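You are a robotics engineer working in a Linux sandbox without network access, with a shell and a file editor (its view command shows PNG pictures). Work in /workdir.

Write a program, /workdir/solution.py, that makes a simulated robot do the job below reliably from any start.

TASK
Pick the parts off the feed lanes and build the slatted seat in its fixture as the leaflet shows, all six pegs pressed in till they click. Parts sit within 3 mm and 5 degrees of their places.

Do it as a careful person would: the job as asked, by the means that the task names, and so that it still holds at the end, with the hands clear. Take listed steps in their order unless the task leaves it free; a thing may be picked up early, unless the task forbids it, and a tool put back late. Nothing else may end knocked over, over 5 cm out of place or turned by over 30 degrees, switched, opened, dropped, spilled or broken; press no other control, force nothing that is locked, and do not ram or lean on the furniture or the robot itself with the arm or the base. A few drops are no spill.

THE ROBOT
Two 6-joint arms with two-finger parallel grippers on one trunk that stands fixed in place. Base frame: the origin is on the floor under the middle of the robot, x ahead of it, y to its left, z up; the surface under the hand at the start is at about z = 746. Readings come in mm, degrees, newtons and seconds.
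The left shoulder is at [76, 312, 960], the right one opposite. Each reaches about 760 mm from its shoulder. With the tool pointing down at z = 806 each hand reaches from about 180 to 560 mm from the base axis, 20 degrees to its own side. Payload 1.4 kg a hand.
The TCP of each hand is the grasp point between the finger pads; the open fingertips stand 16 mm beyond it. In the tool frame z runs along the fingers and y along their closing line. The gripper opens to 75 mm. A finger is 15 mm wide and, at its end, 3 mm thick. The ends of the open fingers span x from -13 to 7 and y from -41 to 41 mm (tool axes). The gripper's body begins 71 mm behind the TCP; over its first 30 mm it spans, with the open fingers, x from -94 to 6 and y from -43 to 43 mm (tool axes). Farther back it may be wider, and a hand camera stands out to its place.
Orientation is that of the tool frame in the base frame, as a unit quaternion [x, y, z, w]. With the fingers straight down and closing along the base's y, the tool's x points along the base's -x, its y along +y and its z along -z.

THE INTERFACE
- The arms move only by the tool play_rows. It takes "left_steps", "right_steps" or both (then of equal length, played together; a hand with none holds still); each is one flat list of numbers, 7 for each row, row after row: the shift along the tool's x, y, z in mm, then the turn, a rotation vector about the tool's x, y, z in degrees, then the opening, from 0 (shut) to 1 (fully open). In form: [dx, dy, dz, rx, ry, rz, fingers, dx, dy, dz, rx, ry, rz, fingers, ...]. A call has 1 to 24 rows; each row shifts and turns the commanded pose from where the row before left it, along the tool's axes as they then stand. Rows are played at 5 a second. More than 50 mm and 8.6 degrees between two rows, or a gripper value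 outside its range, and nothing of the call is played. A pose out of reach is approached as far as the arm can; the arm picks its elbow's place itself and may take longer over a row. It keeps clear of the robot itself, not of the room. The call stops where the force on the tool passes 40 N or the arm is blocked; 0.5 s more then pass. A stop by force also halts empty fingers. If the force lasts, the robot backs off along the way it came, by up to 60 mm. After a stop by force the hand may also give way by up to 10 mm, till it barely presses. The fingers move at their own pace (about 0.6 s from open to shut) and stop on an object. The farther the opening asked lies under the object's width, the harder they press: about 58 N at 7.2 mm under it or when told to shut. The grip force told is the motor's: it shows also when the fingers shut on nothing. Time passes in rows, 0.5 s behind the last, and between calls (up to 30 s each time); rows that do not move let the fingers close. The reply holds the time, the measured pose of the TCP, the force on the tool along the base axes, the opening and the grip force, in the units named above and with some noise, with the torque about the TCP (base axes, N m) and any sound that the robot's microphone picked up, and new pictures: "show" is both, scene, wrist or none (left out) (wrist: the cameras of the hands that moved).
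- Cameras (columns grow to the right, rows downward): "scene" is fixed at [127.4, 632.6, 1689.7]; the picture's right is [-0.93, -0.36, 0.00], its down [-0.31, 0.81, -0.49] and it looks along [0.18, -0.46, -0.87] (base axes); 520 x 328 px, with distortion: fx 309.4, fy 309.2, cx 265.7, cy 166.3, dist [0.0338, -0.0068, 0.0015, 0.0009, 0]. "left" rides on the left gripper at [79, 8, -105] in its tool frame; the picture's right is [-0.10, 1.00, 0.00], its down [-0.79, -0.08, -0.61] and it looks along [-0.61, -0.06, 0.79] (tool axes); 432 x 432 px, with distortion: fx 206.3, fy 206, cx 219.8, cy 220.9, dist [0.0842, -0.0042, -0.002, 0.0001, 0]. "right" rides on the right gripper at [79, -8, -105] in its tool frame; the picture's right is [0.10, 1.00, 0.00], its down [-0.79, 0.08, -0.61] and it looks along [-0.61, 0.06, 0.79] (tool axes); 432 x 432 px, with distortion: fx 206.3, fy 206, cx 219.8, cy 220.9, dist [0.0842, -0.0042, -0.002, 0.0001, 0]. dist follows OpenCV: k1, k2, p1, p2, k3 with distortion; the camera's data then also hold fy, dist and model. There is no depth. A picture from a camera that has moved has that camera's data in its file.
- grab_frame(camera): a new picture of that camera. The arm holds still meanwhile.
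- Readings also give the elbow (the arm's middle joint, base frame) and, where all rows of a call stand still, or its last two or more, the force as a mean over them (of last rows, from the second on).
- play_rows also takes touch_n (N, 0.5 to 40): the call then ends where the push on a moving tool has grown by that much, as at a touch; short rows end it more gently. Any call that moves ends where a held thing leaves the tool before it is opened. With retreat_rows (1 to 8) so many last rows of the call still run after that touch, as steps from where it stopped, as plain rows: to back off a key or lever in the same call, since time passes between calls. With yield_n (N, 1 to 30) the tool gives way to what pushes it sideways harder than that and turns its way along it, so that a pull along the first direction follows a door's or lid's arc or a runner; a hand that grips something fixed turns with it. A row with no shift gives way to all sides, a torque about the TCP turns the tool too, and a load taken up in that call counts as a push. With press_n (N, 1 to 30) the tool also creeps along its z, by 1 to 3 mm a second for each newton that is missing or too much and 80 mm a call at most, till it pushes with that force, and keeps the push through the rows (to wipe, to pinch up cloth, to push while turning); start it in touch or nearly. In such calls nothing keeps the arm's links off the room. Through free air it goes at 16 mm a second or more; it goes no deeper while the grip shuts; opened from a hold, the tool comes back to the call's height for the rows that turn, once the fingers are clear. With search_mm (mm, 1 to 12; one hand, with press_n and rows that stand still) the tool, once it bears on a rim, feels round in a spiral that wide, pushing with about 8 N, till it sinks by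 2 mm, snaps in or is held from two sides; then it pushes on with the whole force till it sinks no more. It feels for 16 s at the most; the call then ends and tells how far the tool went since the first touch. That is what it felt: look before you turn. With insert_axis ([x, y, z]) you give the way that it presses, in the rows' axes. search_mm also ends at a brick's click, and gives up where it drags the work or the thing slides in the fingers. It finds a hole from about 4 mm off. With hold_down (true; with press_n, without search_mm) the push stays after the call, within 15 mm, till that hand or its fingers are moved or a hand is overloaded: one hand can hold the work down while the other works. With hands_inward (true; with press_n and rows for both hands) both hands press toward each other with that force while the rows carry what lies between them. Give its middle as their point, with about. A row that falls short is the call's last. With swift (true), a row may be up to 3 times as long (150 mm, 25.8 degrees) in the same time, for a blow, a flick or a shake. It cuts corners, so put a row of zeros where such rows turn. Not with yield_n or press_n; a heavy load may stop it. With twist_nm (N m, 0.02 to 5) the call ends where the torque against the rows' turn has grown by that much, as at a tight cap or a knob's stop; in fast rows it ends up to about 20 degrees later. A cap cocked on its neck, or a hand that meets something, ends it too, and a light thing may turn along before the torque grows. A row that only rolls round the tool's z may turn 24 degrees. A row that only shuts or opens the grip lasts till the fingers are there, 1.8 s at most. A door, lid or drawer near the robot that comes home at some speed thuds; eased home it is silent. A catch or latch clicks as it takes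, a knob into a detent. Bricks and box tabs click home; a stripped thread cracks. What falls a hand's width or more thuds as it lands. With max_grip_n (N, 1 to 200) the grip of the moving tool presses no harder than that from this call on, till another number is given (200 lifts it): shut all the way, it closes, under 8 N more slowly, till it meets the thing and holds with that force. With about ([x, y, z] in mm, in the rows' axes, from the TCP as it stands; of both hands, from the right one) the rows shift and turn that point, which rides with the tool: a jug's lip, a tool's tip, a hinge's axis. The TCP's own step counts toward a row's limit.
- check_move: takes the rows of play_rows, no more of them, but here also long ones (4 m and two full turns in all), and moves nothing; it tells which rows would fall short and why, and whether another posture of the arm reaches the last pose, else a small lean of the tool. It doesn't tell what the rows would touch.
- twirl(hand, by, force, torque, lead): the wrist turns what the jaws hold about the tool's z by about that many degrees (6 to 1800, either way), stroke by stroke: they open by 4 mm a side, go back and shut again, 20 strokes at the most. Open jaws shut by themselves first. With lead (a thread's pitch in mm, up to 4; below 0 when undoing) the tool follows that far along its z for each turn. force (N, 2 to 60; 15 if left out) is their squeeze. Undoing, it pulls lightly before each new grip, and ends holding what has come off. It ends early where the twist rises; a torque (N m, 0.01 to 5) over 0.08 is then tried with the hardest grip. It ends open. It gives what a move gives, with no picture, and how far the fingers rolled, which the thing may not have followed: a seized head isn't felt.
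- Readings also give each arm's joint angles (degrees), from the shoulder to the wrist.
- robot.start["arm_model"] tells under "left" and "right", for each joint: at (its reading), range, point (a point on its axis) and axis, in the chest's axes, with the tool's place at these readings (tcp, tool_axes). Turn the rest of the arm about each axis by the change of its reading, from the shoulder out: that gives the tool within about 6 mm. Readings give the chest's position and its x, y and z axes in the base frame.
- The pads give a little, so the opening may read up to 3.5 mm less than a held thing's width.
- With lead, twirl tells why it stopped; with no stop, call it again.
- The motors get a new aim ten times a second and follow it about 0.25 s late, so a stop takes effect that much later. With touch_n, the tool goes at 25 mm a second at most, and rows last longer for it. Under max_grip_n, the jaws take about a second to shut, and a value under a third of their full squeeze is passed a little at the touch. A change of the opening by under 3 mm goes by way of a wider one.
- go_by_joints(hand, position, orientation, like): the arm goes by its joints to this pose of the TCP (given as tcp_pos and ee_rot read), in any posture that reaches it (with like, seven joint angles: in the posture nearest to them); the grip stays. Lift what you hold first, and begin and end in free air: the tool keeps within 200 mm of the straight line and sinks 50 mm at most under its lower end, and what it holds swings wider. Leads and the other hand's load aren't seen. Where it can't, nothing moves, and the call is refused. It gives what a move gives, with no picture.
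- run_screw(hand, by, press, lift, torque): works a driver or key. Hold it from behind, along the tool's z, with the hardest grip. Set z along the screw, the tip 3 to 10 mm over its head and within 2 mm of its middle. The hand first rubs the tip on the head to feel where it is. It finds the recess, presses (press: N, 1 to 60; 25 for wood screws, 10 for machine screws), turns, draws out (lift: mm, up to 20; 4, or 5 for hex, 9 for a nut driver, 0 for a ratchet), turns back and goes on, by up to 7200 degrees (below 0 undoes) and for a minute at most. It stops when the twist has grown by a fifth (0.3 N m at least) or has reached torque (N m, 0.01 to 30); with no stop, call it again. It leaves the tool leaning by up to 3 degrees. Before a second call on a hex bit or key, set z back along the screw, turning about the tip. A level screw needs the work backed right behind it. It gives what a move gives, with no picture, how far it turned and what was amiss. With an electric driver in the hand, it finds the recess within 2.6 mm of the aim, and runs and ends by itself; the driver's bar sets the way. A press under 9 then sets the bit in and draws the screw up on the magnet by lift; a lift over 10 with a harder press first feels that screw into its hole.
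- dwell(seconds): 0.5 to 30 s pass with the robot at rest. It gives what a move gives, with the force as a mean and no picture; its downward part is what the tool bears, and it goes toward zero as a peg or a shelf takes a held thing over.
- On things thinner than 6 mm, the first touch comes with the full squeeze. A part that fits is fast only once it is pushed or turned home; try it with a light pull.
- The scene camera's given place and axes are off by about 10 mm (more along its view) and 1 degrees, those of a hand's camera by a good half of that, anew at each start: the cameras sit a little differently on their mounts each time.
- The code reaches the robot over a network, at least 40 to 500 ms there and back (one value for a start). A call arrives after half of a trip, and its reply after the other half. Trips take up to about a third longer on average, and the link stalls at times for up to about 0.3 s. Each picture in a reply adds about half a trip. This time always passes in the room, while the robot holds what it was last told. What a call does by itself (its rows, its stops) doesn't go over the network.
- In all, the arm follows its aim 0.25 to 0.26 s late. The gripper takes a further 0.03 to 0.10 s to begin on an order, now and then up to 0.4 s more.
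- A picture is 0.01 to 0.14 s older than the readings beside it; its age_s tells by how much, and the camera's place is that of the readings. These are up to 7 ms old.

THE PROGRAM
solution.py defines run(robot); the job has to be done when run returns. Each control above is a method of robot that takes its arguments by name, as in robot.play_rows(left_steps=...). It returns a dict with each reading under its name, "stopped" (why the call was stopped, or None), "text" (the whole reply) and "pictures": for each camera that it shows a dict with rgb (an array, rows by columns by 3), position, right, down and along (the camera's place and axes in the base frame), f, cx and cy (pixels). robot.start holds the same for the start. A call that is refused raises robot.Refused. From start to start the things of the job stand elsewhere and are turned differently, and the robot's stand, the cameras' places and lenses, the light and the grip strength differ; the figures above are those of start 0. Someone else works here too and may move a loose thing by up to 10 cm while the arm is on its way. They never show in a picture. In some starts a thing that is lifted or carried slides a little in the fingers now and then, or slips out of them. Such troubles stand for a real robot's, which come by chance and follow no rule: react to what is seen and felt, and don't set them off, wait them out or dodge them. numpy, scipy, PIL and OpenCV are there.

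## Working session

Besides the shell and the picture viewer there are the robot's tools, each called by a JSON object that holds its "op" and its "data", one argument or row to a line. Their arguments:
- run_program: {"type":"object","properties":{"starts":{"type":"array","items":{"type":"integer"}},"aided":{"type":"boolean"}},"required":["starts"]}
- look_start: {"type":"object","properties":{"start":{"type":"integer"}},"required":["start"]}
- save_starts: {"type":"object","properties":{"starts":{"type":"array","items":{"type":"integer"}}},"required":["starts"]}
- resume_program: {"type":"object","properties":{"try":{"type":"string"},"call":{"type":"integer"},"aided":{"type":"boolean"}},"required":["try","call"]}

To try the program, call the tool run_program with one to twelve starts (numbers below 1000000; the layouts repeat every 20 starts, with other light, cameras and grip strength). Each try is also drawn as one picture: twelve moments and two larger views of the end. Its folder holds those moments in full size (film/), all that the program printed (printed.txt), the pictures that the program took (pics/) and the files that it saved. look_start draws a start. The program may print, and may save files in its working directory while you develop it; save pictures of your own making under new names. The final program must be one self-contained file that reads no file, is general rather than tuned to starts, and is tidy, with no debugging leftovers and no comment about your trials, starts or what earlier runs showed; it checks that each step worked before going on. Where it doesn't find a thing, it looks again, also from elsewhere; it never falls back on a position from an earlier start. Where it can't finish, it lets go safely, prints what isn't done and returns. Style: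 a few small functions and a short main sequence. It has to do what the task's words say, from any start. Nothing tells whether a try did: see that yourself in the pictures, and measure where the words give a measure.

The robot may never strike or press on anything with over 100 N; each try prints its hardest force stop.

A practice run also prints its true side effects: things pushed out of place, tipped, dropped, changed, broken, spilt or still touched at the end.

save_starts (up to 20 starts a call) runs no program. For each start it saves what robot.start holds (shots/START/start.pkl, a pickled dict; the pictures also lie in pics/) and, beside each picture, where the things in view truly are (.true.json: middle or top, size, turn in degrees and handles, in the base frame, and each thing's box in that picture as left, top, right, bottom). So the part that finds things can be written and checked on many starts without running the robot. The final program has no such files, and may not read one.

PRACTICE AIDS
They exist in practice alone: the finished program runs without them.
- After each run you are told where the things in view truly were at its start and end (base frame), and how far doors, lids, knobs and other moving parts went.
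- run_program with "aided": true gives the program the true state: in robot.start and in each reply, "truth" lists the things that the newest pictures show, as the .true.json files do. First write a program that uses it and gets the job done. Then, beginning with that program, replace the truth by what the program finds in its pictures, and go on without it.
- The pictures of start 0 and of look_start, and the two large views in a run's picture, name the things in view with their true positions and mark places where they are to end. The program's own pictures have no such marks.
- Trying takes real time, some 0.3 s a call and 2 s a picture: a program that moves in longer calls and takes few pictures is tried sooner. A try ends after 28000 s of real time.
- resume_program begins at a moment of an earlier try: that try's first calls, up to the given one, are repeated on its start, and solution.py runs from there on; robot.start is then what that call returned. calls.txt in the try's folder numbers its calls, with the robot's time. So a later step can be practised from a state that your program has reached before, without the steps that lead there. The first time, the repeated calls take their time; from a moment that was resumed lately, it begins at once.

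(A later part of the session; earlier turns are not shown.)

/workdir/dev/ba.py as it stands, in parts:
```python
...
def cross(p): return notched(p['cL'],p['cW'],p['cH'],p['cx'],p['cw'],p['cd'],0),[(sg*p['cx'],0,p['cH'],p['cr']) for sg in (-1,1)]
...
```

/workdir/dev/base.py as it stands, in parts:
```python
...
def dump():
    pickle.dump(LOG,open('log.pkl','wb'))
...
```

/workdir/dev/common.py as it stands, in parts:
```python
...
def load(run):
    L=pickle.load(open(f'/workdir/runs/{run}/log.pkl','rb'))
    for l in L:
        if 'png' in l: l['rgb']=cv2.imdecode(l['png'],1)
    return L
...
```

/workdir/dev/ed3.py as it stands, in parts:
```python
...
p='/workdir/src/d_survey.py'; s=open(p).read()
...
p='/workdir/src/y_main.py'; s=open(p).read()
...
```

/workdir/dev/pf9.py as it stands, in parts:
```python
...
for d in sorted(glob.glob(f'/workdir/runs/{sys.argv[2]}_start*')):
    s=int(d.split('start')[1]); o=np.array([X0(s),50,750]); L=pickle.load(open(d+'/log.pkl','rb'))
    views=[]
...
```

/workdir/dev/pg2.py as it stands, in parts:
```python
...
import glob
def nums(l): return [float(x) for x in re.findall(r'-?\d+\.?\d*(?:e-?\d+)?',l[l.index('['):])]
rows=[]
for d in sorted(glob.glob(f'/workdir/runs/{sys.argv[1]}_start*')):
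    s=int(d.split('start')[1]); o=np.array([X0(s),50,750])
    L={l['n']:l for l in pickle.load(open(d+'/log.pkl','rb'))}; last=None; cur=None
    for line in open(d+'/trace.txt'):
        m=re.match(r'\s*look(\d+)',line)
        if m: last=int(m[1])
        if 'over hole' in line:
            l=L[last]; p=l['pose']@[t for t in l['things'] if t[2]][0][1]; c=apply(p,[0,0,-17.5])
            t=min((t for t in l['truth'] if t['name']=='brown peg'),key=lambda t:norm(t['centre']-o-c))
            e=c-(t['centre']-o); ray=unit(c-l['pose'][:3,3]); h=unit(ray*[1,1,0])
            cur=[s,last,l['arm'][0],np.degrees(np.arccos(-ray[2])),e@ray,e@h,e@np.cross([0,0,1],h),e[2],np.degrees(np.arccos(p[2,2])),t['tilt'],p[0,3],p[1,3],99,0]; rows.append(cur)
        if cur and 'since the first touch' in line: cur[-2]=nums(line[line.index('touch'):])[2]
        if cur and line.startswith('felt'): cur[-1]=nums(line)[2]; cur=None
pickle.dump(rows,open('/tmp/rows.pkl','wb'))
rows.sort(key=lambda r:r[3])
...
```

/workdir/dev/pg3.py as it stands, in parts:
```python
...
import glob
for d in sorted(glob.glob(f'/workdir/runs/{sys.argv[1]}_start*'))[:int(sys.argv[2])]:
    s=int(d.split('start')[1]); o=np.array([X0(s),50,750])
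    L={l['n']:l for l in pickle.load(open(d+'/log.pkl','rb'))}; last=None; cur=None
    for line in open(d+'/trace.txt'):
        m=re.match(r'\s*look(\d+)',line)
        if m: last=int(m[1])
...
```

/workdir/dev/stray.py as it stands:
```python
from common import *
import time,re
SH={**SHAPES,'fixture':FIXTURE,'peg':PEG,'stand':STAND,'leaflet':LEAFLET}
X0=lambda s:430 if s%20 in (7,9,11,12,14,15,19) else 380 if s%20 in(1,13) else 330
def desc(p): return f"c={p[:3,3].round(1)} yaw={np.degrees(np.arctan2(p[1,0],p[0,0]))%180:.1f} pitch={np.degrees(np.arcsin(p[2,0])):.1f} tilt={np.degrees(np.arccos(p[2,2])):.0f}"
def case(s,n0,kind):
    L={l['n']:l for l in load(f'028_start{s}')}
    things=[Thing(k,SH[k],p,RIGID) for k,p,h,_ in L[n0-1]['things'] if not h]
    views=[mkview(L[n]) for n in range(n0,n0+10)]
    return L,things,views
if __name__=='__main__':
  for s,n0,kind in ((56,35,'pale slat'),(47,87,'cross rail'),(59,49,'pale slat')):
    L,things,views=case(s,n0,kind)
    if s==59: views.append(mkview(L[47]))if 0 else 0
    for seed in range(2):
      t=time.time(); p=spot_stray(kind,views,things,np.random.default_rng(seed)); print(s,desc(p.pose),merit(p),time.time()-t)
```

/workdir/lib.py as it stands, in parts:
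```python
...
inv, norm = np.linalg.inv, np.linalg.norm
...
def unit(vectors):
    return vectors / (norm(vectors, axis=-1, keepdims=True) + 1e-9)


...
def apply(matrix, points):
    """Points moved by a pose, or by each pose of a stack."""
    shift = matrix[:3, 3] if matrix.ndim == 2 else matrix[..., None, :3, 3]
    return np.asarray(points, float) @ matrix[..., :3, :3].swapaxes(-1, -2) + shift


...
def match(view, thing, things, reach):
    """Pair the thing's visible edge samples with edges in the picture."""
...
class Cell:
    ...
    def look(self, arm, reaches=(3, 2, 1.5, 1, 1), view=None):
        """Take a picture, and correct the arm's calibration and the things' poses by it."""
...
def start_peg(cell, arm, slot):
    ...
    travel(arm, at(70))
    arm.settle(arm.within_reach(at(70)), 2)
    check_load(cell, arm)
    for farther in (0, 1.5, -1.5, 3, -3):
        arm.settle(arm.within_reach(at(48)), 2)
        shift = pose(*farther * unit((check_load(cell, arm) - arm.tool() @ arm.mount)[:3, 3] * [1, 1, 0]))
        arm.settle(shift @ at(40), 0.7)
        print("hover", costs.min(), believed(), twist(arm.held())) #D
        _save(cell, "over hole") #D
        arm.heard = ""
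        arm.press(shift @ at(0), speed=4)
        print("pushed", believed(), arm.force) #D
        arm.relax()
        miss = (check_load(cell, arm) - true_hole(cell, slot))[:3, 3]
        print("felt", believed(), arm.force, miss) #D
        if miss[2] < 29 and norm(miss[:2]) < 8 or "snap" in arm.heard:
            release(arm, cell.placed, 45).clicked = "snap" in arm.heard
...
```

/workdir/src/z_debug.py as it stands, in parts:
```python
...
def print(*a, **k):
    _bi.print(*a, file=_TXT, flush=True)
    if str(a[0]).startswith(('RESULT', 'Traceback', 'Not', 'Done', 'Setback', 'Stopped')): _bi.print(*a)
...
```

{"op": "run_program", "data": {
  "starts": [301,307,308,309,311,312,313,314,315,316,317,319],
  "aided": true
}}

```text
start 301: the program ran to its end; ended at 981 s after 687 calls; force stops 0; side effects: none; picture: runs/032_start301/film.png
truly, at the start (base frame, mm): pale seat slat middle [380.0, 528.0, 791.0], turned 0.0 degrees; brown seat slat middle [380.0, 393.0, 791.0], turned 0.0 degrees; pale seat slat middle [380.0, -209.0, 791.0], turned 0.0 degrees; brown seat slat middle [380.0, -344.0, 791.0], turned 0.0 degrees; pale seat slat middle [380.0, 258.0, 791.0], turned 0.0 degrees; square side rail middle [380.0, 317.0, 789.0], turned 0.0 degrees; square side rail middle [380.0, -150.0, 789.0], turned 0.0 degrees; flat cross rail middle [380.0, 457.0, 788.0], turned 0.0 degrees; flat cross rail middle [380.0, -280.0, 788.0], turned 0.0 degrees; brown peg middle [624.0, 262.0, 762.0], turned 38.0 degrees; brown peg middle [592.0, -143.0, 762.0], turned 34.0 degrees; brown peg middle [648.0, 6.0, 762.0], turned -39.0 degrees; brown peg middle [547.0, -12.0, 762.0], turned 31.0 degrees; brown peg middle [547.0, 68.0, 762.0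], turned -145.0 degrees
truly, at the end (base frame, mm): pale seat slat middle [264.0, 50.0, 759.0], turned -90.0 degrees; brown seat slat middle [438.0, 50.0, 759.0], turned -90.0 degrees; pale seat slat middle [380.0, 50.0, 759.0], turned 90.0 degrees; brown seat slat middle [322.0, 50.0, 759.0], turned 90.0 degrees; pale seat slat middle [496.0, 50.0, 759.0], turned -90.0 degrees; square side rail middle [380.0, 140.0, 777.0], turned 0.0 degrees; square side rail middle [380.0, -40.0, 777.0], turned 0.0 degrees; flat cross rail middle [496.0, 50.0, 781.0], turned -90.0 degrees; flat cross rail middle [264.0, 50.0, 781.0], turned 90.0 degrees; brown peg middle [496.0, 140.0, 780.0], turned 87.0 degrees; brown peg middle [496.0, -40.0, 780.0], turned 20.0 degrees; brown peg middle [264.0, 140.0, 780.0], turned 117.0 degrees; brown peg middle [380.0, -40.0, 780.0], turned 150.0 degrees; brown peg middle [380.0, 140.0, 780.0], turned -66.0 degrees
Done: the seat is built and all pegs are home.

start 307: the program ran to its end; ended at 1210 s after 863 calls; force stops 0; side effects: none; picture: runs/032_start307/film.png
truly, at the start (base frame, mm): pale seat slat middle [430.0, 528.0, 791.0], turned 0.0 degrees; brown seat slat middle [430.0, 393.0, 791.0], turned 0.0 degrees; pale seat slat middle [430.0, -209.0, 791.0], turned 0.0 degrees; brown seat slat middle [430.0, -344.0, 791.0], turned 0.0 degrees; pale seat slat middle [430.0, 258.0, 791.0], turned 0.0 degrees; square side rail middle [430.0, 317.0, 789.0], turned 0.0 degrees; square side rail middle [430.0, -150.0, 789.0], turned 0.0 degrees; flat cross rail middle [430.0, 457.0, 788.0], turned 0.0 degrees; flat cross rail middle [430.0, -280.0, 788.0], turned 0.0 degrees; brown peg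 middle [674.0, 339.0, 762.0], turned -74.0 degrees; brown peg middle [698.0, -7.0, 762.0], turned 145.0 degrees; brown peg middle [696.0, 185.0, 762.0], turned -66.0 degrees; brown peg middle [676.0, -191.0, 762.0], turned 57.0 degrees; brown peg middle [644.0, 294.0, 762.0], turned -163.0 degrees; brown peg middle [603.0, -9.0, 762.0], turned -106.0 degrees
truly, at the end (base frame, mm): pale seat slat middle [546.0, 50.0, 759.0], turned 90.0 degrees; brown seat slat middle [488.0, 50.0, 759.0], turned -90.0 degrees; pale seat slat middle [314.0, 50.0, 759.0], turned 90.0 degrees; brown seat slat middle [372.0, 50.0, 759.0], turned 90.0 degrees; pale seat slat middle [430.0, 50.0, 759.0], turned -90.0 degrees; square side rail middle [430.0, 140.0, 777.0], turned 0.0 degrees; square side rail middle [430.0, -40.0, 777.0], turned 0.0 degrees; flat cross rail middle [546.0, 49.0, 781.0], turned -90.0 degrees; flat cross rail middle [314.0, 50.0, 781.0], turned 90.0 degrees; brown peg middle [546.0, -41.0, 780.0], turned 74.0 degrees; brown peg middle [546.0, 139.0, 780.0], turned -24.0 degrees; brown peg middle [430.0, -40.0, 780.0], turned 27.0 degrees
Setback: a cross rail does not lie in its place.
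Done: the seat is built and all pegs are home.

start 308: the program ran to its end; ended at 1612 s after 892 calls; force stops 0; side effects: none; picture: runs/032_start308/film.png
truly, at the start (base frame, mm): pale seat slat middle [330.0, 528.0, 791.0], turned 0.0 degrees; brown seat slat middle [330.0, 393.0, 791.0], turned 0.0 degrees; pale seat slat middle [330.0, -209.0, 791.0], turned 0.0 degrees; brown seat slat middle [330.0, -344.0, 791.0], turned 0.0 degrees; pale seat slat middle [330.0, 258.0, 791.0], turned 0.0 degrees; square side rail middle [330.0, 317.0, 789.0], turned 0.0 degrees; square side rail middle [330.0, -150.0, 789.0], turned 0.0 degrees; flat cross rail middle [330.0, 457.0, 788.0], turned 0.0 degrees; flat cross rail middle [330.0, -280.0, 788.0], turned 0.0 degrees; brown peg middle [545.0, -191.0, 762.0], turned -100.0 degrees; brown peg middle [579.0, -28.0, 762.0], turned -106.0 degrees; brown peg middle [481.0, 102.0, 756.0], turned 89.0 degrees; brown peg middle [581.0, -133.0, 762.0], turned 118.0 degrees; brown peg middle [536.0, -120.0, 762.0], turned 3.0 degrees
truly, at the end (base frame, mm): pale seat slat middle [330.0, 50.0, 759.0], turned -90.0 degrees; brown seat slat middle [388.0, 50.0, 759.0], turned -90.0 degrees; pale seat slat middle [214.0, 50.0, 759.0], turned 90.0 degrees; brown seat slat middle [272.0, 50.0, 759.0], turned 90.0 degrees; pale seat slat middle [446.0, 50.0, 759.0], turned -90.0 degrees; square side rail middle [330.0, 140.0, 777.0], turned 0.0 degrees; square side rail middle [330.0, -40.0, 777.0], turned 0.0 degrees; flat cross rail middle [446.0, 50.0, 781.0], turned -90.0 degrees; flat cross rail middle [214.0, 49.0, 781.0], turned 90.0 degrees; brown peg middle [214.0, 139.0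, 780.0], turned -13.0 degrees; brown peg middle [330.0, 140.0, 780.0], turned -7.0 degrees; brown peg middle [446.0, -40.0, 780.0], turned 156.0 degrees; brown peg middle [330.0, -40.0, 780.0], turned 3.0 degrees
Setback: a pale slat does not lie in its place.
Done: the seat is built and all pegs are home.

start 309: the program ran to its end; ended at 1927 s after 1353 calls; force stops 0; side effects: none; picture: runs/032_start309/film.png
truly, at the start (base frame, mm): pale seat slat middle [430.0, 528.0, 791.0], turned 0.0 degrees; brown seat slat middle [430.0, 393.0, 791.0], turned 0.0 degrees; pale seat slat middle [430.0, -209.0, 791.0], turned 0.0 degrees; brown seat slat middle [430.0, -344.0, 791.0], turned 0.0 degrees; pale seat slat middle [430.0, 258.0, 791.0], turned 0.0 degrees; square side rail middle [430.0, 317.0, 789.0], turned 0.0 degrees; square side rail middle [430.0, -150.0, 789.0], turned 0.0 degrees; flat cross rail middle [430.0, 457.0, 788.0], turned 0.0 degrees; flat cross rail middle [430.0, -280.0, 788.0], turned 0.0 degrees; brown peg middle [645.0, -157.0, 762.0], turned -89.0 degrees; brown peg middle [599.0, -73.0, 762.0], turned -68.0 degrees; brown peg middle [591.0, -20.0, 762.0], turned -22.0 degrees; brown peg middle [682.0, -160.0, 762.0], turned 51.0 degrees; brown peg middle [598.0, 183.0, 762.0], turned -42.0 degrees; brown peg middle [614.0, 91.0, 762.0], turned 135.0 degrees
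truly, at the end (base frame, mm): pale seat slat middle [314.0, 50.0, 759.0], turned -90.0 degrees; brown seat slat middle [488.0, 50.0, 759.0], turned 90.0 degrees; pale seat slat middle [546.0, 50.0, 759.0], turned -90.0 degrees; brown seat slat middle [372.0, 50.0, 759.0], turned 90.0 degrees; pale seat slat middle [430.0, 50.0, 759.0], turned -90.0 degrees; square side rail middle [430.0, 140.0, 777.0], turned 0.0 degrees; square side rail middle [430.0, -40.0, 777.0], turned 0.0 degrees; flat cross rail middle [546.0, 50.0, 781.0], turned -90.0 degrees; flat cross rail middle [314.0, 50.0, 781.0], turned 90.0 degrees; brown peg middle [430.0, -40.0, 780.0], turned 2.0 degrees; brown peg middle [596.0, -25.0, 748.0], turned -15.0 degrees; brown peg middle [430.0, 140.0, 780.0], turned -62.0 degrees; brown peg middle [546.0, 140.0, 780.0], turned 174.0 degrees; leaflet middle [824.0, 50.0, 873.0], turned -90.0 degrees
Setback: the left hand did not get to its place.
Setback: a pale slat does not lie in its place.
Setback: the side rail slipped out of the fingers.
Setback: a side rail does not go into its place.
Setback: a side rail does not go into its place.
Setback: a side rail is no longer where it was seen.
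Setback: a cross rail does not lie in its place.
Setback: a peg does not go into its hole.
RESULT time limit

start 311: the program ran to its end; ended at 1086 s after 786 calls; force stops 0; side effects: none; picture: runs/032_start311/film.png
truly, at the start (base frame, mm): pale seat slat middle [430.0, 528.0, 791.0], turned 0.0 degrees; brown seat slat middle [430.0, 393.0, 791.0], turned 0.0 degrees; pale seat slat middle [430.0, -209.0, 791.0], turned 0.0 degrees; brown seat slat middle [430.0, -344.0, 791.0], turned 0.0 degrees; pale seat slat middle [430.0, 258.0, 791.0], turned 0.0 degrees; square side rail middle [430.0, 317.0, 789.0], turned 0.0 degrees; square side rail middle [430.0, -150.0, 789.0], turned 0.0 degrees; flat cross rail middle [430.0, 457.0, 788.0], turned 0.0 degrees; flat cross rail middle [430.0, -280.0, 788.0], turned 0.0 degrees; brown peg middle [675.0, 380.0, 762.0], turned 154.0 degrees; brown peg middle [668.0, -90.0, 766.0], turned 99.0 degrees; brown peg middle [615.0, -2.0, 762.0], turned 101.0 degrees; brown peg middle [594.0, 68.0, 762.0], turned -136.0 degrees; brown peg middle [731.0, -185.0, 762.0], turned 63.0 degrees; brown peg middle [658.0, -157.0, 762.0], turned 138.0 degrees
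truly, at the end (base frame, mm): pale seat slat middle [546.0, 50.0, 759.0], turned 90.0 degrees; brown seat slat middle [372.0, 50.0, 759.0], turned -90.0 degrees; pale seat slat middle [314.0, 50.0, 759.0], turned 90.0 degrees; brown seat slat middle [488.0, 50.0, 759.0], turned 90.0 degrees; pale seat slat middle [430.0, 50.0, 759.0], turned -90.0 degrees; square side rail middle [430.0, 140.0, 777.0], turned 0.0 degrees; square side rail middle [430.0, -40.0, 777.0], turned 0.0 degrees; flat cross rail middle [546.0, 50.0, 781.0], turned -90.0 degrees; flat cross rail middle [313.0, 50.0, 781.0], turned 90.0 degrees; brown peg middle [546.0, 140.0, 780.0], turned -177.0 degrees; brown peg middle [314.0, 140.0, 780.0], turned 169.0 degrees; brown peg middle [430.0, -40.0, 780.0], turned -141.0 degrees; brown peg middle [430.0, 140.0, 780.0], turned -66.0 degrees; brown peg middle [546.0, -40.0, 780.0], turned -16.0 degrees; brown peg middle [314.0, -40.0, 780.0], turned -122.0 degrees
Setback: a peg is no longer where it was seen.
Done: the seat is built and all pegs are home.

start 312: the program ran to its end; ended at 2628 s after 1487 calls; force stops 0; side effects: none; picture: runs/032_start312/film.png
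truly, at the start (base frame, mm): pale seat slat middle [430.0, 528.0, 791.0], turned 0.0 degrees; brown seat slat middle [430.0, 393.0, 791.0], turned 0.0 degrees; pale seat slat middle [430.0, -209.0, 791.0], turned 0.0 degrees; brown seat slat middle [430.0, -344.0, 791.0], turned 0.0 degrees; pale seat slat middle [430.0, 258.0, 791.0], turned 0.0 degrees; square side rail middle [430.0, 317.0, 789.0], turned 0.0 degrees; square side rail middle [430.0, -150.0, 789.0], turned 0.0 degrees; flat cross rail middle [430.0, 457.0, 788.0], turned 0.0 degrees; flat cross rail middle [430.0, -280.0, 788.0], turned 0.0 degrees; brown peg middle [592.0, 36.0, 762.0], turned -11.0 degrees; brown peg middle [666.0, 294.0, 762.0], turned 89.0 degrees; brown peg middle [697.0, -58.0, 762.0], turned -136.0 degrees; brown peg middle [618.0, 88.0, 762.0], turned 94.0 degrees; brown peg middle [588.0, 139.0, 762.0], turned 61.0 degrees; brown peg middle [678.0, -135.0, 762.0], turned 133.0 degrees
truly, at the end (base frame, mm): pale seat slat middle [546.0, 50.0, 759.0], turned 90.0 degrees; brown seat slat middle [488.0, 50.0, 759.0], turned -90.0 degrees; pale seat slat middle [314.0, 50.0, 759.0], turned 90.0 degrees; brown seat slat middle [372.0, 50.0, 759.0], turned 90.0 degrees; pale seat slat middle [430.0, 50.0, 759.0], turned -90.0 degrees; square side rail middle [430.0, 140.0, 777.0], turned 0.0 degrees; square side rail middle [430.0, -40.0, 777.0], turned 0.0 degrees; flat cross rail middle [547.0, 50.0, 781.0], turned -90.0 degrees; flat cross rail middle [314.0, 50.0, 781.0], turned 90.0 degrees; brown peg middle [430.0, 140.0, 780.0], turned 98.0 degrees; brown peg middle [593.0, 59.0, 753.0], turned -88.0 degrees; brown peg middle [314.0, -40.0, 780.0], turned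 -15.0 degrees; brown peg middle [314.0, 140.0, 780.0], turned 21.0 degrees; brown peg middle [430.0, -40.0, 780.0], turned -127.0 degrees; leaflet middle [824.0, 50.0, 873.0], turned -90.0 degrees
Setback: a pale slat does not lie in its place.
Setback: a peg does not go into its hole.
Setback: a peg is no longer where it was seen.
Setback: the fingers missed a peg.
Setback: a peg is no longer where it was seen.
Setback: a peg is no longer where it was seen.
Setback: a peg is no longer where it was seen.
Setback: a peg is no longer where it was seen.
RESULT time limit

start 313: the program ran to its end; ended at 1294 s after 912 calls; force stops 0; side effects: none; picture: runs/032_start313/film.png
truly, at the start (base frame, mm): pale seat slat middle [380.0, 528.0, 791.0], turned 0.0 degrees; brown seat slat middle [380.0, 393.0, 791.0], turned 0.0 degrees; pale seat slat middle [380.0, -209.0, 791.0], turned 0.0 degrees; brown seat slat middle [380.0, -344.0, 791.0], turned 0.0 degrees; pale seat slat middle [380.0, 258.0, 791.0], turned 0.0 degrees; square side rail middle [380.0, 317.0, 789.0], turned 0.0 degrees; square side rail middle [380.0, -150.0, 789.0], turned 0.0 degrees; flat cross rail middle [380.0, 457.0, 788.0], turned 0.0 degrees; flat cross rail middle [380.0, -280.0, 788.0], turned 0.0 degrees; brown peg middle [610.0, 283.0, 762.0], turned -140.0 degrees; brown peg middle [656.0, 361.0, 762.0], turned 64.0 degrees; brown peg middle [648.0, -94.0, 762.0], turned 101.0 degrees; brown peg middle [538.0, -78.0, 753.0], turned -127.0 degrees; brown peg middle [614.0, -177.0, 762.0], turned -75.0 degrees; brown peg middle [553.0, 3.0, 762.0], turned 98.0 degrees
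truly, at the end (base frame, mm): pale seat slat middle [264.0, 50.0, 759.0], turned -90.0 degrees; brown seat slat middle [438.0, 50.0, 759.0], turned -90.0 degrees; pale seat slat middle [380.0, 50.0, 759.0], turned 90.0 degrees; brown seat slat middle [322.0, 50.0, 759.0], turned 90.0 degrees; pale seat slat middle [496.0, 50.0, 759.0], turned -90.0 degrees; square side rail middle [380.0, 140.0, 777.0], turned 0.0 degrees; square side rail middle [380.0, -40.0, 777.0], turned 0.0 degrees; flat cross rail middle [496.0, 51.0, 781.0], turned -90.0 degrees; flat cross rail middle [264.0, 50.0, 781.0], turned 90.0 degrees; brown peg middle [264.0, -40.0, 780.0], turned -15.0 degrees; brown peg middle [496.0, -40.0, 780.0], turned 168.0 degrees; brown peg middle [380.0, -40.0, 780.0], turned 35.0 degrees
Setback: the pale slat slipped out of the fingers.
Setback: a pale slat does not lie in its place.
Done: the seat is built and all pegs are home.

start 314: the program ran to its end; ended at 1029 s after 747 calls; force stops 0; side effects: none; picture: runs/032_start314/film.png
truly, at the start (base frame, mm): pale seat slat middle [430.0, 528.0, 791.0], turned 0.0 degrees; brown seat slat middle [430.0, 393.0, 791.0], turned 0.0 degrees; pale seat slat middle [430.0, -209.0, 791.0], turned 0.0 degrees; brown seat slat middle [430.0, -344.0, 791.0], turned 0.0 degrees; pale seat slat middle [430.0, 258.0, 791.0], turned 0.0 degrees; square side rail middle [430.0, 317.0, 789.0], turned 0.0 degrees; square side rail middle [430.0, -150.0, 789.0], turned 0.0 degrees; flat cross rail middle [430.0, 457.0, 788.0], turned 0.0 degrees; flat cross rail middle [430.0, -280.0, 788.0], turned 0.0 degrees; brown peg middle [639.0, -235.0, 762.0], turned -81.0 degrees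; brown peg middle [680.0, 182.0, 762.0], turned 148.0 degrees; brown peg middle [675.0, 341.0, 762.0], turned -136.0 degrees; brown peg middle [597.0, -69.0, 762.0], turned -130.0 degrees; brown peg middle [607.0, 91.0, 762.0], turned -171.0 degrees; brown peg middle [593.0, 2.0, 762.0], turned -54.0 degrees
truly, at the end (base frame, mm): pale seat slat middle [546.0, 50.0, 759.0], turned 90.0 degrees; brown seat slat middle [488.0, 50.0, 759.0], turned 90.0 degrees; pale seat slat middle [314.0, 50.0, 759.0], turned 90.0 degrees; brown seat slat middle [372.0, 50.0, 759.0], turned 90.0 degrees; pale seat slat middle [430.0, 50.0, 759.0], turned -90.0 degrees; square side rail middle [430.0, 140.0, 777.0], turned 0.0 degrees; square side rail middle [430.0, -40.0, 777.0], turned 0.0 degrees; flat cross rail middle [546.0, 50.0, 781.0], turned -90.0 degrees; flat cross rail middle [314.0, 50.0, 781.0], turned 90.0 degrees; brown peg middle [314.0, -40.0, 780.0], turned 29.0 degrees; brown peg middle [546.0, 140.0, 780.0], turned -173.0 degrees; brown peg middle [430.0, 140.0, 780.0], turned -127.0 degrees; brown peg middle [430.0, -40.0, 780.0], turned -20.0 degrees; brown peg middle [314.0, 140.0, 780.0], turned 100.0 degrees; brown peg middle [546.0, -40.0, 780.0], turned 7.0 degrees
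Done: the seat is built and all pegs are home.

start 315: the program ran to its end; ended at 2885 s after 1728 calls; force stops 0; side effects: none; picture: runs/032_start315/film.png
truly, at the start (base frame, mm): pale seat slat middle [430.0, 528.0, 791.0], turned 0.0 degrees; brown seat slat middle [430.0, 393.0, 791.0], turned 0.0 degrees; pale seat slat middle [430.0, -209.0, 791.0], turned 0.0 degrees; brown seat slat middle [430.0, -344.0, 791.0], turned 0.0 degrees; pale seat slat middle [430.0, 258.0, 791.0], turned 0.0 degrees; square side rail middle [430.0, 317.0, 789.0], turned 0.0 degrees; square side rail middle [430.0, -150.0, 789.0], turned 0.0 degrees; flat cross rail middle [430.0, 457.0, 788.0], turned 0.0 degrees; flat cross rail middle [430.0, -280.0, 788.0], turned 0.0 degrees; brown peg middle [633.0, -126.0, 762.0], turned 3.0 degrees; brown peg middle [623.0, 6.0, 762.0], turned -147.0 degrees; brown peg middle [671.0, -134.0, 762.0], turned 98.0 degrees; brown peg middle [623.0, 181.0, 762.0], turned -12.0 degrees; brown peg middle [661.0, -243.0, 762.0], turned -161.0 degrees; brown peg middle [683.0, 122.0, 762.0], turned 88.0 degrees
truly, at the end (base frame, mm): pale seat slat middle [546.0, 50.0, 759.0], turned 90.0 degrees; brown seat slat middle [488.0, 50.0, 759.0], turned -90.0 degrees; pale seat slat middle [314.0, 50.0, 759.0], turned 90.0 degrees; brown seat slat middle [372.0, 50.0, 759.0], turned 90.0 degrees; pale seat slat middle [430.0, 50.0, 759.0], turned -90.0 degrees; square side rail middle [430.0, 140.0, 777.0], turned 0.0 degrees; square side rail middle [430.0, -40.0, 777.0], turned 0.0 degrees; flat cross rail middle [546.0, 49.0, 781.0], turned -90.0 degrees; flat cross rail middle [314.0, 49.0, 781.0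], turned 90.0 degrees; brown peg middle [430.0, -41.0, 780.0], turned -154.0 degrees; brown peg middle [314.0, 140.0, 780.0], turned 67.0 degrees; brown peg middle [546.0, -40.0, 780.0], turned -135.0 degrees; brown peg middle [430.0, 140.0, 779.0], turned 98.0 degrees; leaflet middle [810.0, 11.0, 873.0], turned -91.0 degrees
Setback: a pale slat does not lie in its place.
Setback: a pale slat does not lie in its place.
Setback: a peg is no longer where it was seen.
Setback: no peg was found.
Setback: a peg is no longer where it was seen.
Setback: a peg is no longer where it was seen.
Setback: no peg was found.
Setback: no peg was found.
Setback: no peg was found.
Setback: a peg is no longer where it was seen.
RESULT time limit

start 316: the program ran to its end; ended at 1580 s after 826 calls; force stops 2, the hardest at 47 N; side effects: none; picture: runs/032_start316/film.png
truly, at the start (base frame, mm): pale seat slat middle [330.0, 528.0, 791.0], turned 0.0 degrees; brown seat slat middle [330.0, 393.0, 791.0], turned 0.0 degrees; pale seat slat middle [330.0, -209.0, 791.0], turned 0.0 degrees; brown seat slat middle [330.0, -344.0, 791.0], turned 0.0 degrees; pale seat slat middle [330.0, 258.0, 791.0], turned 0.0 degrees; square side rail middle [330.0, 317.0, 789.0], turned 0.0 degrees; square side rail middle [330.0, -150.0, 789.0], turned 0.0 degrees; flat cross rail middle [330.0, 457.0, 788.0], turned 0.0 degrees; flat cross rail middle [330.0, -280.0, 788.0], turned 0.0 degrees; brown peg middle [584.0, 25.0, 762.0], turned -150.0 degrees; brown peg middle [527.0, -9.0, 766.0], turned -86.0 degrees; brown peg middle [603.0, 64.0, 762.0], turned 81.0 degrees; brown peg middle [543.0, 254.0, 762.0], turned 98.0 degrees; brown peg middle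 [488.0, 45.0, 762.0], turned -11.0 degrees
truly, at the end (base frame, mm): pale seat slat middle [214.0, 50.0, 759.0], turned -90.0 degrees; brown seat slat middle [388.0, 50.0, 759.0], turned -90.0 degrees; pale seat slat middle [330.0, 50.0, 759.0], turned 90.0 degrees; brown seat slat middle [272.0, 50.0, 759.0], turned 90.0 degrees; pale seat slat middle [446.0, 50.0, 759.0], turned -90.0 degrees; square side rail middle [330.0, 140.0, 777.0], turned 0.0 degrees; square side rail middle [330.0, -40.0, 777.0], turned 0.0 degrees; flat cross rail middle [446.0, 50.0, 781.0], turned -90.0 degrees; flat cross rail middle [214.0, 50.0, 781.0], turned 90.0 degrees; brown peg middle [446.0, -40.0, 780.0], turned -61.0 degrees; brown peg middle [446.0, 140.0, 781.0], turned 149.0 degrees
Setback: a peg does not go into its hole.
Done: the seat is built and all pegs are home.

start 317: the program ran to its end; ended at 1269 s after 809 calls; force stops 0; side effects: none; picture: runs/032_start317/film.png
truly, at the start (base frame, mm): pale seat slat middle [330.0, 528.0, 791.0], turned 0.0 degrees; brown seat slat middle [330.0, 393.0, 791.0], turned 0.0 degrees; pale seat slat middle [330.0, -209.0, 791.0], turned 0.0 degrees; brown seat slat middle [330.0, -344.0, 791.0], turned 0.0 degrees; pale seat slat middle [330.0, 258.0, 791.0], turned 0.0 degrees; square side rail middle [330.0, 317.0, 789.0], turned 0.0 degrees; square side rail middle [330.0, -150.0, 789.0], turned 0.0 degrees; flat cross rail middle [330.0, 457.0, 788.0], turned 0.0 degrees; flat cross rail middle [330.0, -280.0, 788.0], turned 0.0 degrees; brown peg middle [597.0, 280.0, 762.0], turned 145.0 degrees; brown peg middle [573.0, 230.0, 762.0], turned 162.0 degrees; brown peg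 middle [542.0, 348.0, 762.0], turned -57.0 degrees; brown peg middle [556.0, -111.0, 762.0], turned 173.0 degrees; brown peg middle [545.0, -219.0, 762.0], turned -52.0 degrees; brown peg middle [573.0, -37.0, 766.0], turned 50.0 degrees
truly, at the end (base frame, mm): pale seat slat middle [214.0, 50.0, 759.0], turned -90.0 degrees; brown seat slat middle [388.0, 50.0, 759.0], turned -90.0 degrees; pale seat slat middle [330.0, 50.0, 759.0], turned 90.0 degrees; brown seat slat middle [272.0, 50.0, 759.0], turned 90.0 degrees; pale seat slat middle [446.0, 50.0, 759.0], turned -90.0 degrees; square side rail middle [330.0, 140.0, 777.0], turned 0.0 degrees; square side rail middle [330.0, -40.0, 777.0], turned 0.0 degrees; flat cross rail middle [446.0, 49.0, 781.0], turned -90.0 degrees; flat cross rail middle [214.0, 50.0, 781.0], turned 90.0 degrees; brown peg middle [446.0, 140.0, 780.0], turned 47.0 degrees; brown peg middle [214.0, 140.0, 780.0], turned -49.0 degrees; brown peg middle [330.0, 140.0, 780.0], turned -66.0 degrees; brown peg middle [330.0, -40.0, 780.0], turned -157.0 degrees; brown peg middle [214.0, -40.0, 780.0], turned 29.0 degrees; brown peg middle [446.0, -40.0, 780.0], turned 1.0 degrees
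Done: the seat is built and all pegs are home.

start 319: the program ran to its end; ended at 1285 s after 933 calls; force stops 2, the hardest at 40 N; side effects: none; picture: runs/032_start319/film.png
truly, at the start (base frame, mm): pale seat slat middle [430.0, 528.0, 791.0], turned 0.0 degrees; brown seat slat middle [430.0, 393.0, 791.0], turned 0.0 degrees; pale seat slat middle [430.0, -209.0, 791.0], turned 0.0 degrees; brown seat slat middle [430.0, -344.0, 791.0], turned 0.0 degrees; pale seat slat middle [430.0, 258.0, 791.0], turned 0.0 degrees; square side rail middle [430.0, 317.0, 789.0], turned 0.0 degrees; square side rail middle [430.0, -150.0, 789.0], turned 0.0 degrees; flat cross rail middle [430.0, 457.0, 788.0], turned 0.0 degrees; flat cross rail middle [430.0, -280.0, 788.0], turned 0.0 degrees; brown peg middle [591.0, 63.0, 762.0], turned -146.0 degrees; brown peg middle [624.0, 231.0, 762.0], turned 10.0 degrees; brown peg middle [591.0, 117.0, 762.0], turned -102.0 degrees; brown peg middle [589.0, 21.0, 762.0], turned 60.0 degrees; brown peg middle [692.0, -105.0, 762.0], turned -51.0 degrees; brown peg middle [658.0, -161.0, 762.0], turned 172.0 degrees
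truly, at the end (base frame, mm): pale seat slat middle [430.0, 50.0, 759.0], turned -90.0 degrees; brown seat slat middle [488.0, 50.0, 759.0], turned -90.0 degrees; pale seat slat middle [314.0, 50.0, 759.0], turned 90.0 degrees; brown seat slat middle [372.0, 50.0, 759.0], turned 90.0 degrees; pale seat slat middle [546.0, 50.0, 759.0], turned -90.0 degrees; square side rail middle [430.0, 140.0, 777.0], turned 0.0 degrees; square side rail middle [430.0, -40.0, 777.0], turned 0.0 degrees; flat cross rail middle [546.0, 51.0, 781.0], turned -90.0 degrees; flat cross rail middle [314.0, 50.0, 781.0], turned 90.0 degrees; brown peg middle [314.0, 141.0, 780.0], turned 82.0 degrees; brown peg middle [430.0, 140.0, 780.0], turned 169.0 degrees; brown peg middle [546.0, 141.0, 780.0], turned 107.0 degrees; brown peg middle [546.0, -40.0, 780.0], turned -11.0 degrees; brown peg middle [430.0, -40.0, 780.0], turned -100.0 degrees
Setback: a pale slat does not lie in its place.
Setback: a peg is no longer where it was seen.
Done: the seat is built and all pegs are home.
```

```bash
cd /workdir/dev; cat > pg12.py <<'E'
from stray import *
import glob
def nums(l): return [float(x) for x in re.findall(r'-?\d+\.?\d*(?:e-?\d+)?',l[l.index('['):])]
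rows=[]
for d in sorted(glob.glob(f'/workdir/runs/{sys.argv[1]}_start*')):
    s=int(d.split('start')[1]); o=np.array([X0(s),50,750])
    L={l['n']:l for l in pickle.load(open(d+'/log.pkl','rb'))}; last=None; cur=None; k=0
    for line in open(d+'/trace.txt'):
        m=re.match(r'\s*look(\d+)',line)
        if m: last=int(m[1])
        if line.startswith('in hand'): k=0
        if line.startswith('hover'): hov=nums(line)
        if 'over hole' in line:
            l=L[last]; p=l['pose']@[t for t in l['things'] if t[2]][0][1]; c=apply(p,[0,0,-17.5])
            t=min((t for t in l['truth'] if t['name']=='brown peg'),key=lambda t:norm(t['centre']-o-c))
            e=c-(t['centre']-o); ray=unit(c-l['pose'][:3,3]); h=unit(ray*[1,1,0])
            cur=[s,last,l['arm'][0],k,np.degrees(np.arccos(-ray[2])),e@ray,e@h,e@np.cross([0,0,1],h),e[2],np.degrees(np.arccos(p[2,2])),t['tilt'],p[0,3],p[1,3],*hov[:3]]; rows.append(cur); k+=1
        if cur and line.startswith('pushed'): cur+=nums(line)[:5]
        if cur and line.startswith('felt'): cur+=nums(line)[-3:]; cur=None
rows=[r for r in rows if len(r)==24]
pickle.dump(rows,open('/tmp/rows.pkl','wb'))
print('start look arm try theta | err ray, horiz, side, z | tilt bel true | x y | hover | pushed | seen')
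for i,r in enumerate(rows):
    if r[-1]>20 or r[3]: print(r[0],r[1],r[2],r[3],'%.0f | %.1f %.1f %.1f %.1f | %.1f %.0f | %.0f %.0f | %.1f %.1f %.0f | %.1f %.1f %.0f %.0f %.0f | %.1f %.1f %.1f'%tuple(r[4:]))
A=np.array([r[3:] for r in rows]); first=A[:,0]==0; ok=A[:,-1]<29
print('first',first.sum(),'ok',(first&ok).sum()); 
for m in (first&ok,first&~ok): print(m.sum(),A[m].mean(0)[1:8],A[m].std(0)[1:8])
print(np.sort(A[ok,-1]).round())
E
python3 pg12.py 032
```

```text
start look arm try theta | err ray, horiz, side, z | tilt bel true | x y | hover | pushed | seen
301 118 l 0 71 | -0.8 -0.7 -0.0 0.2 | 0.6 1 | 115 -90 | -0.4 -1.2 41 | -0.9 -5.5 33 -2 -1 | 4.7 -3.5 36.0
301 120 l 1 71 | -0.7 -0.7 0.1 0.2 | 0.6 1 | 116 -91 | 0.7 -1.0 39 | -0.9 -1.2 30 -1 -2 | -0.6 -1.2 32.5
301 122 l 2 71 | -0.8 -0.8 -0.2 0.1 | 0.5 2 | 116 -91 | -1.6 0.5 41 | -1.2 0.6 17 -1 0 | -0.8 0.4 18.3
307 135 l 0 68 | -0.4 -0.5 0.2 -0.2 | 0.9 1 | 115 90 | -0.8 0.3 38 | 1.0 -1.9 33 -0 -3 | 1.3 -2.8 34.5
307 137 l 1 68 | 0.1 -0.2 0.4 -0.6 | 1.0 2 | 115 87 | 1.4 0.1 40 | -0.1 0.1 18 1 -1 | -0.3 0.1 18.4
307 146 r 0 85 | -4.0 -4.1 0.4 -0.2 | 1.4 2 | 116 -90 | 0.4 0.0 39 | 1.1 4.6 34 2 -2 | 4.1 1.8 34.2
307 148 r 1 84 | -3.6 -3.6 -0.4 0.0 | 0.9 2 | 117 -89 | 0.9 1.2 41 | 2.0 7.9 33 3 -2 | 9.6 1.2 35.6
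307 150 r 2 83 | -2.5 -2.6 -0.6 0.0 | 0.4 2 | 117 -89 | -1.7 -1.2 40 | -3.0 -0.2 31 1 -3 | -0.9 3.4 32.9
307 152 r 3 83 | -2.8 -2.9 -0.3 -0.0 | 0.5 3 | 117 -91 | 3.1 1.6 41 | 2.2 6.2 33 2 -2 | 7.1 0.2 35.1
307 154 r 4 83 | -2.3 -2.3 -0.6 0.1 | 0.4 3 | 117 -88 | -2.5 -1.9 41 | -1.9 -1.7 15 0 -0 | -1.6 1.4 15.9
308 150 r 0 61 | -0.1 -0.5 -0.1 -0.8 | 0.4 1 | 117 -91 | -0.2 0.2 38 | 4.9 0.8 31 1 -2 | 1.8 3.7 24.4
309 204 r 0 73 | -0.5 -0.8 -0.4 -1.0 | 0.1 2 | 117 -91 | 0.8 0.2 40 | 8.0 0.8 31 -0 -3 | 7.3 6.8 31.2
309 206 r 1 73 | 3.9 3.8 -0.4 -1.2 | 0.2 20 | 116 -88 | 2.0 -1.0 41 | 10.3 0.3 26 0 -2 | 7.4 7.0 27.0
309 208 r 2 73 | 3.9 3.7 -0.3 -1.1 | 0.6 22 | 117 -91 | -1.2 -0.6 40 | 9.5 0.4 26 -0 -3 | 7.1 6.7 27.1
309 210 r 3 73 | 3.7 3.5 0.5 -1.1 | 0.3 24 | 115 -89 | 3.1 0.3 40 | 11.1 0.0 26 -0 -2 | 7.9 6.8 27.2
309 212 r 4 72 | -0.7 -0.6 0.8 0.3 | 15.1 27 | 117 -91 | -3.7 -0.0 38 | 5.8 -1.5 31 -0 -4 | 5.0 2.3 31.8
311 99 l 0 61 | -0.9 -1.2 -0.1 -0.3 | 0.6 1 | 116 89 | -0.2 0.2 40 | 1.8 -2.5 33 -0 -1 | 2.8 -1.2 36.0
311 101 l 1 60 | 0.2 -0.1 -0.2 -0.6 | 0.4 2 | 117 90 | 1.6 -0.3 41 | 0.1 0.0 13 -0 -0 | -0.4 0.2 15.2
311 110 r 0 69 | -1.2 -1.2 -0.1 0.2 | 0.3 1 | -0 -92 | -0.2 -0.7 40 | 0.8 -4.3 32 -1 -2 | 6.2 1.7 34.8
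311 112 r 1 70 | -0.6 -0.5 0.1 0.2 | 0.5 1 | -3 -90 | 1.7 -0.8 40 | 0.7 -1.6 14 -0 0 | 0.0 0.0 15.2
311 121 r 0 88 | -3.4 -3.4 0.2 0.1 | 0.2 0 | 115 -90 | 0.8 0.3 38 | -1.5 7.1 33 4 -0 | 6.5 2.5 35.1
311 123 r 1 88 | -3.1 -3.1 -0.5 -0.0 | 0.5 1 | 117 -88 | 0.6 0.8 39 | 0.2 7.9 32 4 -2 | 7.9 0.7 34.3
311 125 r 2 88 | -1.9 -1.9 0.3 -0.1 | 0.3 0 | 116 -89 | -0.9 -1.0 40 | -1.6 -1.3 14 1 -1 | -2.0 1.3 14.3
311 150 r 0 54 | 2.3 0.4 -0.3 -3.4 | 0.4 12 | -117 89 | -0.4 0.2 39 | 4.1 -1.6 21 -1 -1 | 0.5 3.7 22.3
312 113 l 0 64 | -0.3 -0.3 0.0 0.0 | 0.5 1 | -116 -90 | 0.2 0.6 39 | 2.7 2.3 33 -0 -2 | 4.0 -3.6 34.6
312 115 l 1 65 | 0.8 0.5 -0.4 -0.9 | 0.4 1 | -114 -91 | 1.6 -0.2 41 | 1.2 -0.8 13 -0 -1 | 0.5 -0.7 14.2
312 124 r 0 70 | -2.2 -2.2 0.3 0.4 | 0.9 1 | 0 -90 | 0.8 0.7 40 | 2.3 -1.7 33 1 -2 | 2.8 3.2 36.7
312 126 r 1 70 | -1.0 -1.0 0.4 0.3 | 0.2 0 | 3 -90 | 1.1 -0.2 40 | 4.2 -2.1 33 0 -3 | 3.5 4.8 35.6
312 128 r 2 70 | -0.7 -0.9 0.2 -0.4 | 0.4 2 | 2 -91 | -0.7 -0.4 40 | 0.2 0.5 15 1 -1 | 0.6 -0.6 15.3
312 146 r 0 67 | 0.3 0.1 0.1 -0.4 | 0.4 3 | 116 -88 | 0.6 0.8 39 | 2.4 2.1 33 0 -2 | 2.3 1.4 33.8
312 148 r 1 67 | 0.2 0.0 -0.4 -0.5 | 0.2 3 | 117 -88 | 1.6 -0.8 41 | 2.8 0.6 32 0 -2 | 2.1 -0.4 33.1
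312 150 r 2 68 | -0.5 -0.7 -0.3 -0.6 | 0.2 3 | 117 -90 | -1.5 -0.4 41 | 0.5 0.5 30 0 -2 | 0.6 0.6 31.7
312 152 r 3 68 | 0.1 0.0 -0.1 -0.2 | 0.5 4 | 115 -87 | 3.5 0.3 42 | 9.6 10.0 33 3 -2 | 14.3 2.1 34.4
312 154 r 4 68 | -0.1 -0.5 -0.4 -0.9 | 0.3 4 | 117 -91 | -3.7 0.6 40 | 2.9 8.9 33 3 -2 | 8.0 7.5 34.4
313 190 r 0 65 | -1.1 -1.2 -0.8 -0.0 | 0.2 1 | 115 -90 | 0.1 0.6 39 | 5.2 -1.7 32 -0 -2 | 3.3 4.2 33.0
313 192 r 1 65 | 0.8 0.5 0.5 -0.7 | 0.7 8 | 115 -89 | 1.1 -0.5 39 | 2.6 -1.1 21 0 -1 | 1.6 2.4 22.6
314 110 r 0 70 | -0.4 -0.5 -0.4 -0.2 | 0.5 2 | 116 -92 | 0.6 -0.5 39 | 3.1 -0.4 31 1 -2 | 0.2 0.7 31.0
314 112 r 1 70 | -0.8 -1.0 0.2 -0.3 | 0.2 4 | 114 -90 | 1.8 0.1 39 | 3.1 -0.3 19 1 -1 | 0.8 1.3 19.4
314 121 l 0 68 | -1.6 -1.8 0.0 -0.3 | 0.4 0 | 116 90 | -0.0 -0.4 40 | 1.4 -1.1 31 1 -2 | 0.6 -1.1 33.6
314 123 l 1 69 | -1.2 -1.3 0.6 -0.1 | 0.3 1 | 117 88 | 1.2 0.5 41 | 0.8 0.4 13 0 -0 | -0.3 -0.2 15.0
315 111 r 0 61 | -2.6 -2.7 -0.1 0.6 | 0.3 1 | 116 -91 | 0.1 0.3 40 | 9.8 0.1 31 0 -3 | 10.1 5.6 32.2
315 113 r 1 75 | 0.9 0.6 0.3 -1.3 | 0.2 2 | 115 -92 | 2.3 -0.1 40 | 2.1 0.1 13 -0 -1 | 1.1 1.0 14.1
315 150 l 0 68 | 0.4 0.3 -0.5 -0.3 | 0.2 2 | 115 89 | 0.2 1.3 40 | 15.4 -0.0 28 -0 -4 | 14.3 -8.0 29.9
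315 152 l 1 69 | 8.7 8.3 0.1 -2.8 | 0.2 28 | 119 93 | 0.8 0.6 41 | 12.6 0.7 22 0 -3 | 13.5 -7.1 20.7
315 154 l 2 80 | 14.0 13.0 -1.0 -6.6 | 0.7 39 | 117 91 | -1.2 0.1 40 | 8.1 1.4 17 1 -2 | 9.0 -3.4 17.8
315 156 l 3 80 | 18.0 16.3 -0.2 -11.3 | 0.1 56 | 116 88 | 1.4 -0.2 40 | 10.6 0.7 15 0 -2 | 11.0 -4.8 15.5
315 158 l 4 80 | 18.7 16.7 -0.3 -12.4 | 0.1 60 | 116 89 | -2.2 1.0 39 | 3.3 2.7 10 1 -1 | 6.6 0.9 11.7
316 127 r 0 59 | -1.2 -1.1 -1.1 0.6 | 0.3 2 | 117 -90 | -0.6 -0.6 39 | 14.6 0.0 30 0 -3 | 12.9 7.5 26.6
316 129 r 1 74 | 2.4 2.3 0.0 -0.6 | 0.2 15 | 116 -93 | 1.9 -0.1 40 | 13.5 -0.1 24 0 -3 | 10.8 7.1 25.6
316 131 r 2 74 | -0.1 -0.1 0.3 0.2 | 15.2 24 | 116 -89 | -1.4 -0.8 40 | 11.4 -0.8 25 0 -5 | 8.9 5.6 25.6
316 133 r 3 106 | 0.8 1.1 0.6 -0.9 | 1.1 8 | 115 -93 | 3.5 0.1 40 | 4.5 -0.2 30 -0 -2 | 2.1 0.8 29.5
316 135 r 4 108 | -1.0 -0.7 0.5 -1.1 | 0.6 7 | 115 -90 | -2.7 -0.5 41 | -0.8 -2.0 37 0 -4 | -1.9 -1.9 36.6
317 125 r 0 51 | 0.6 0.3 -0.0 -0.5 | 0.3 1 | -1 -89 | -0.4 -0.5 40 | 3.2 1.2 32 1 -1 | 2.5 2.5 34.3
317 127 r 1 50 | 0.8 0.3 0.5 -0.9 | 0.3 1 | 2 -90 | 0.3 1.2 39 | 4.0 2.6 32 0 -1 | 2.4 5.1 34.7
317 129 r 2 50 | 0.6 0.7 0.3 -0.2 | 0.2 1 | 1 -87 | -1.2 -1.7 41 | -0.3 -0.3 13 0 0 | -0.2 0.4 13.9
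319 150 r 0 72 | -2.7 -2.7 -0.3 0.6 | 0.8 0 | 114 -90 | -0.5 -0.3 38 | 12.9 -2.5 33 -1 -4 | 10.3 6.9 35.0
319 152 r 1 71 | -2.1 -2.3 -0.6 -0.3 | 0.3 2 | 116 -89 | 1.9 1.2 39 | 8.1 0.4 29 0 -2 | 5.1 4.0 32.0
319 154 r 2 71 | 0.4 0.2 -0.4 -0.6 | 0.6 13 | 115 -91 | -2.0 0.2 40 | 4.9 0.7 22 -0 -2 | 2.3 2.9 25.1
first 72 ok 55
55 [53.97 -0.02 -0.16 -0.11 -0.23  0.37  1.05] [11.68  0.88  0.71  0.43  0.75  0.17  1.63]
17 [68.87 -1.23 -1.33 -0.09 -0.08  0.51  1.18] [8.31 1.31 1.26 0.3  0.4  0.32 0.78]
[ 7.  9. 12. 12. 13. 13. 13. 13. 13. 14. 14. 14. 14. 14. 14. 14. 14. 14. 14. 14. 14. 14. 14. 14. 14. 14. 14. 14. 14. 14. 14. 14. 14. 14. 14. 14. 14. 14. 15. 15. 15. 15. 15. 15. 15. 15. 15. 15. 15.
 15. 15. 15. 15. 15. 15. 15. 15. 15. 15. 15. 15. 16. 16. 18. 18. 18. 19. 21. 22. 23. 24. 25. 26. 26. 27. 27. 27. 27.]
```

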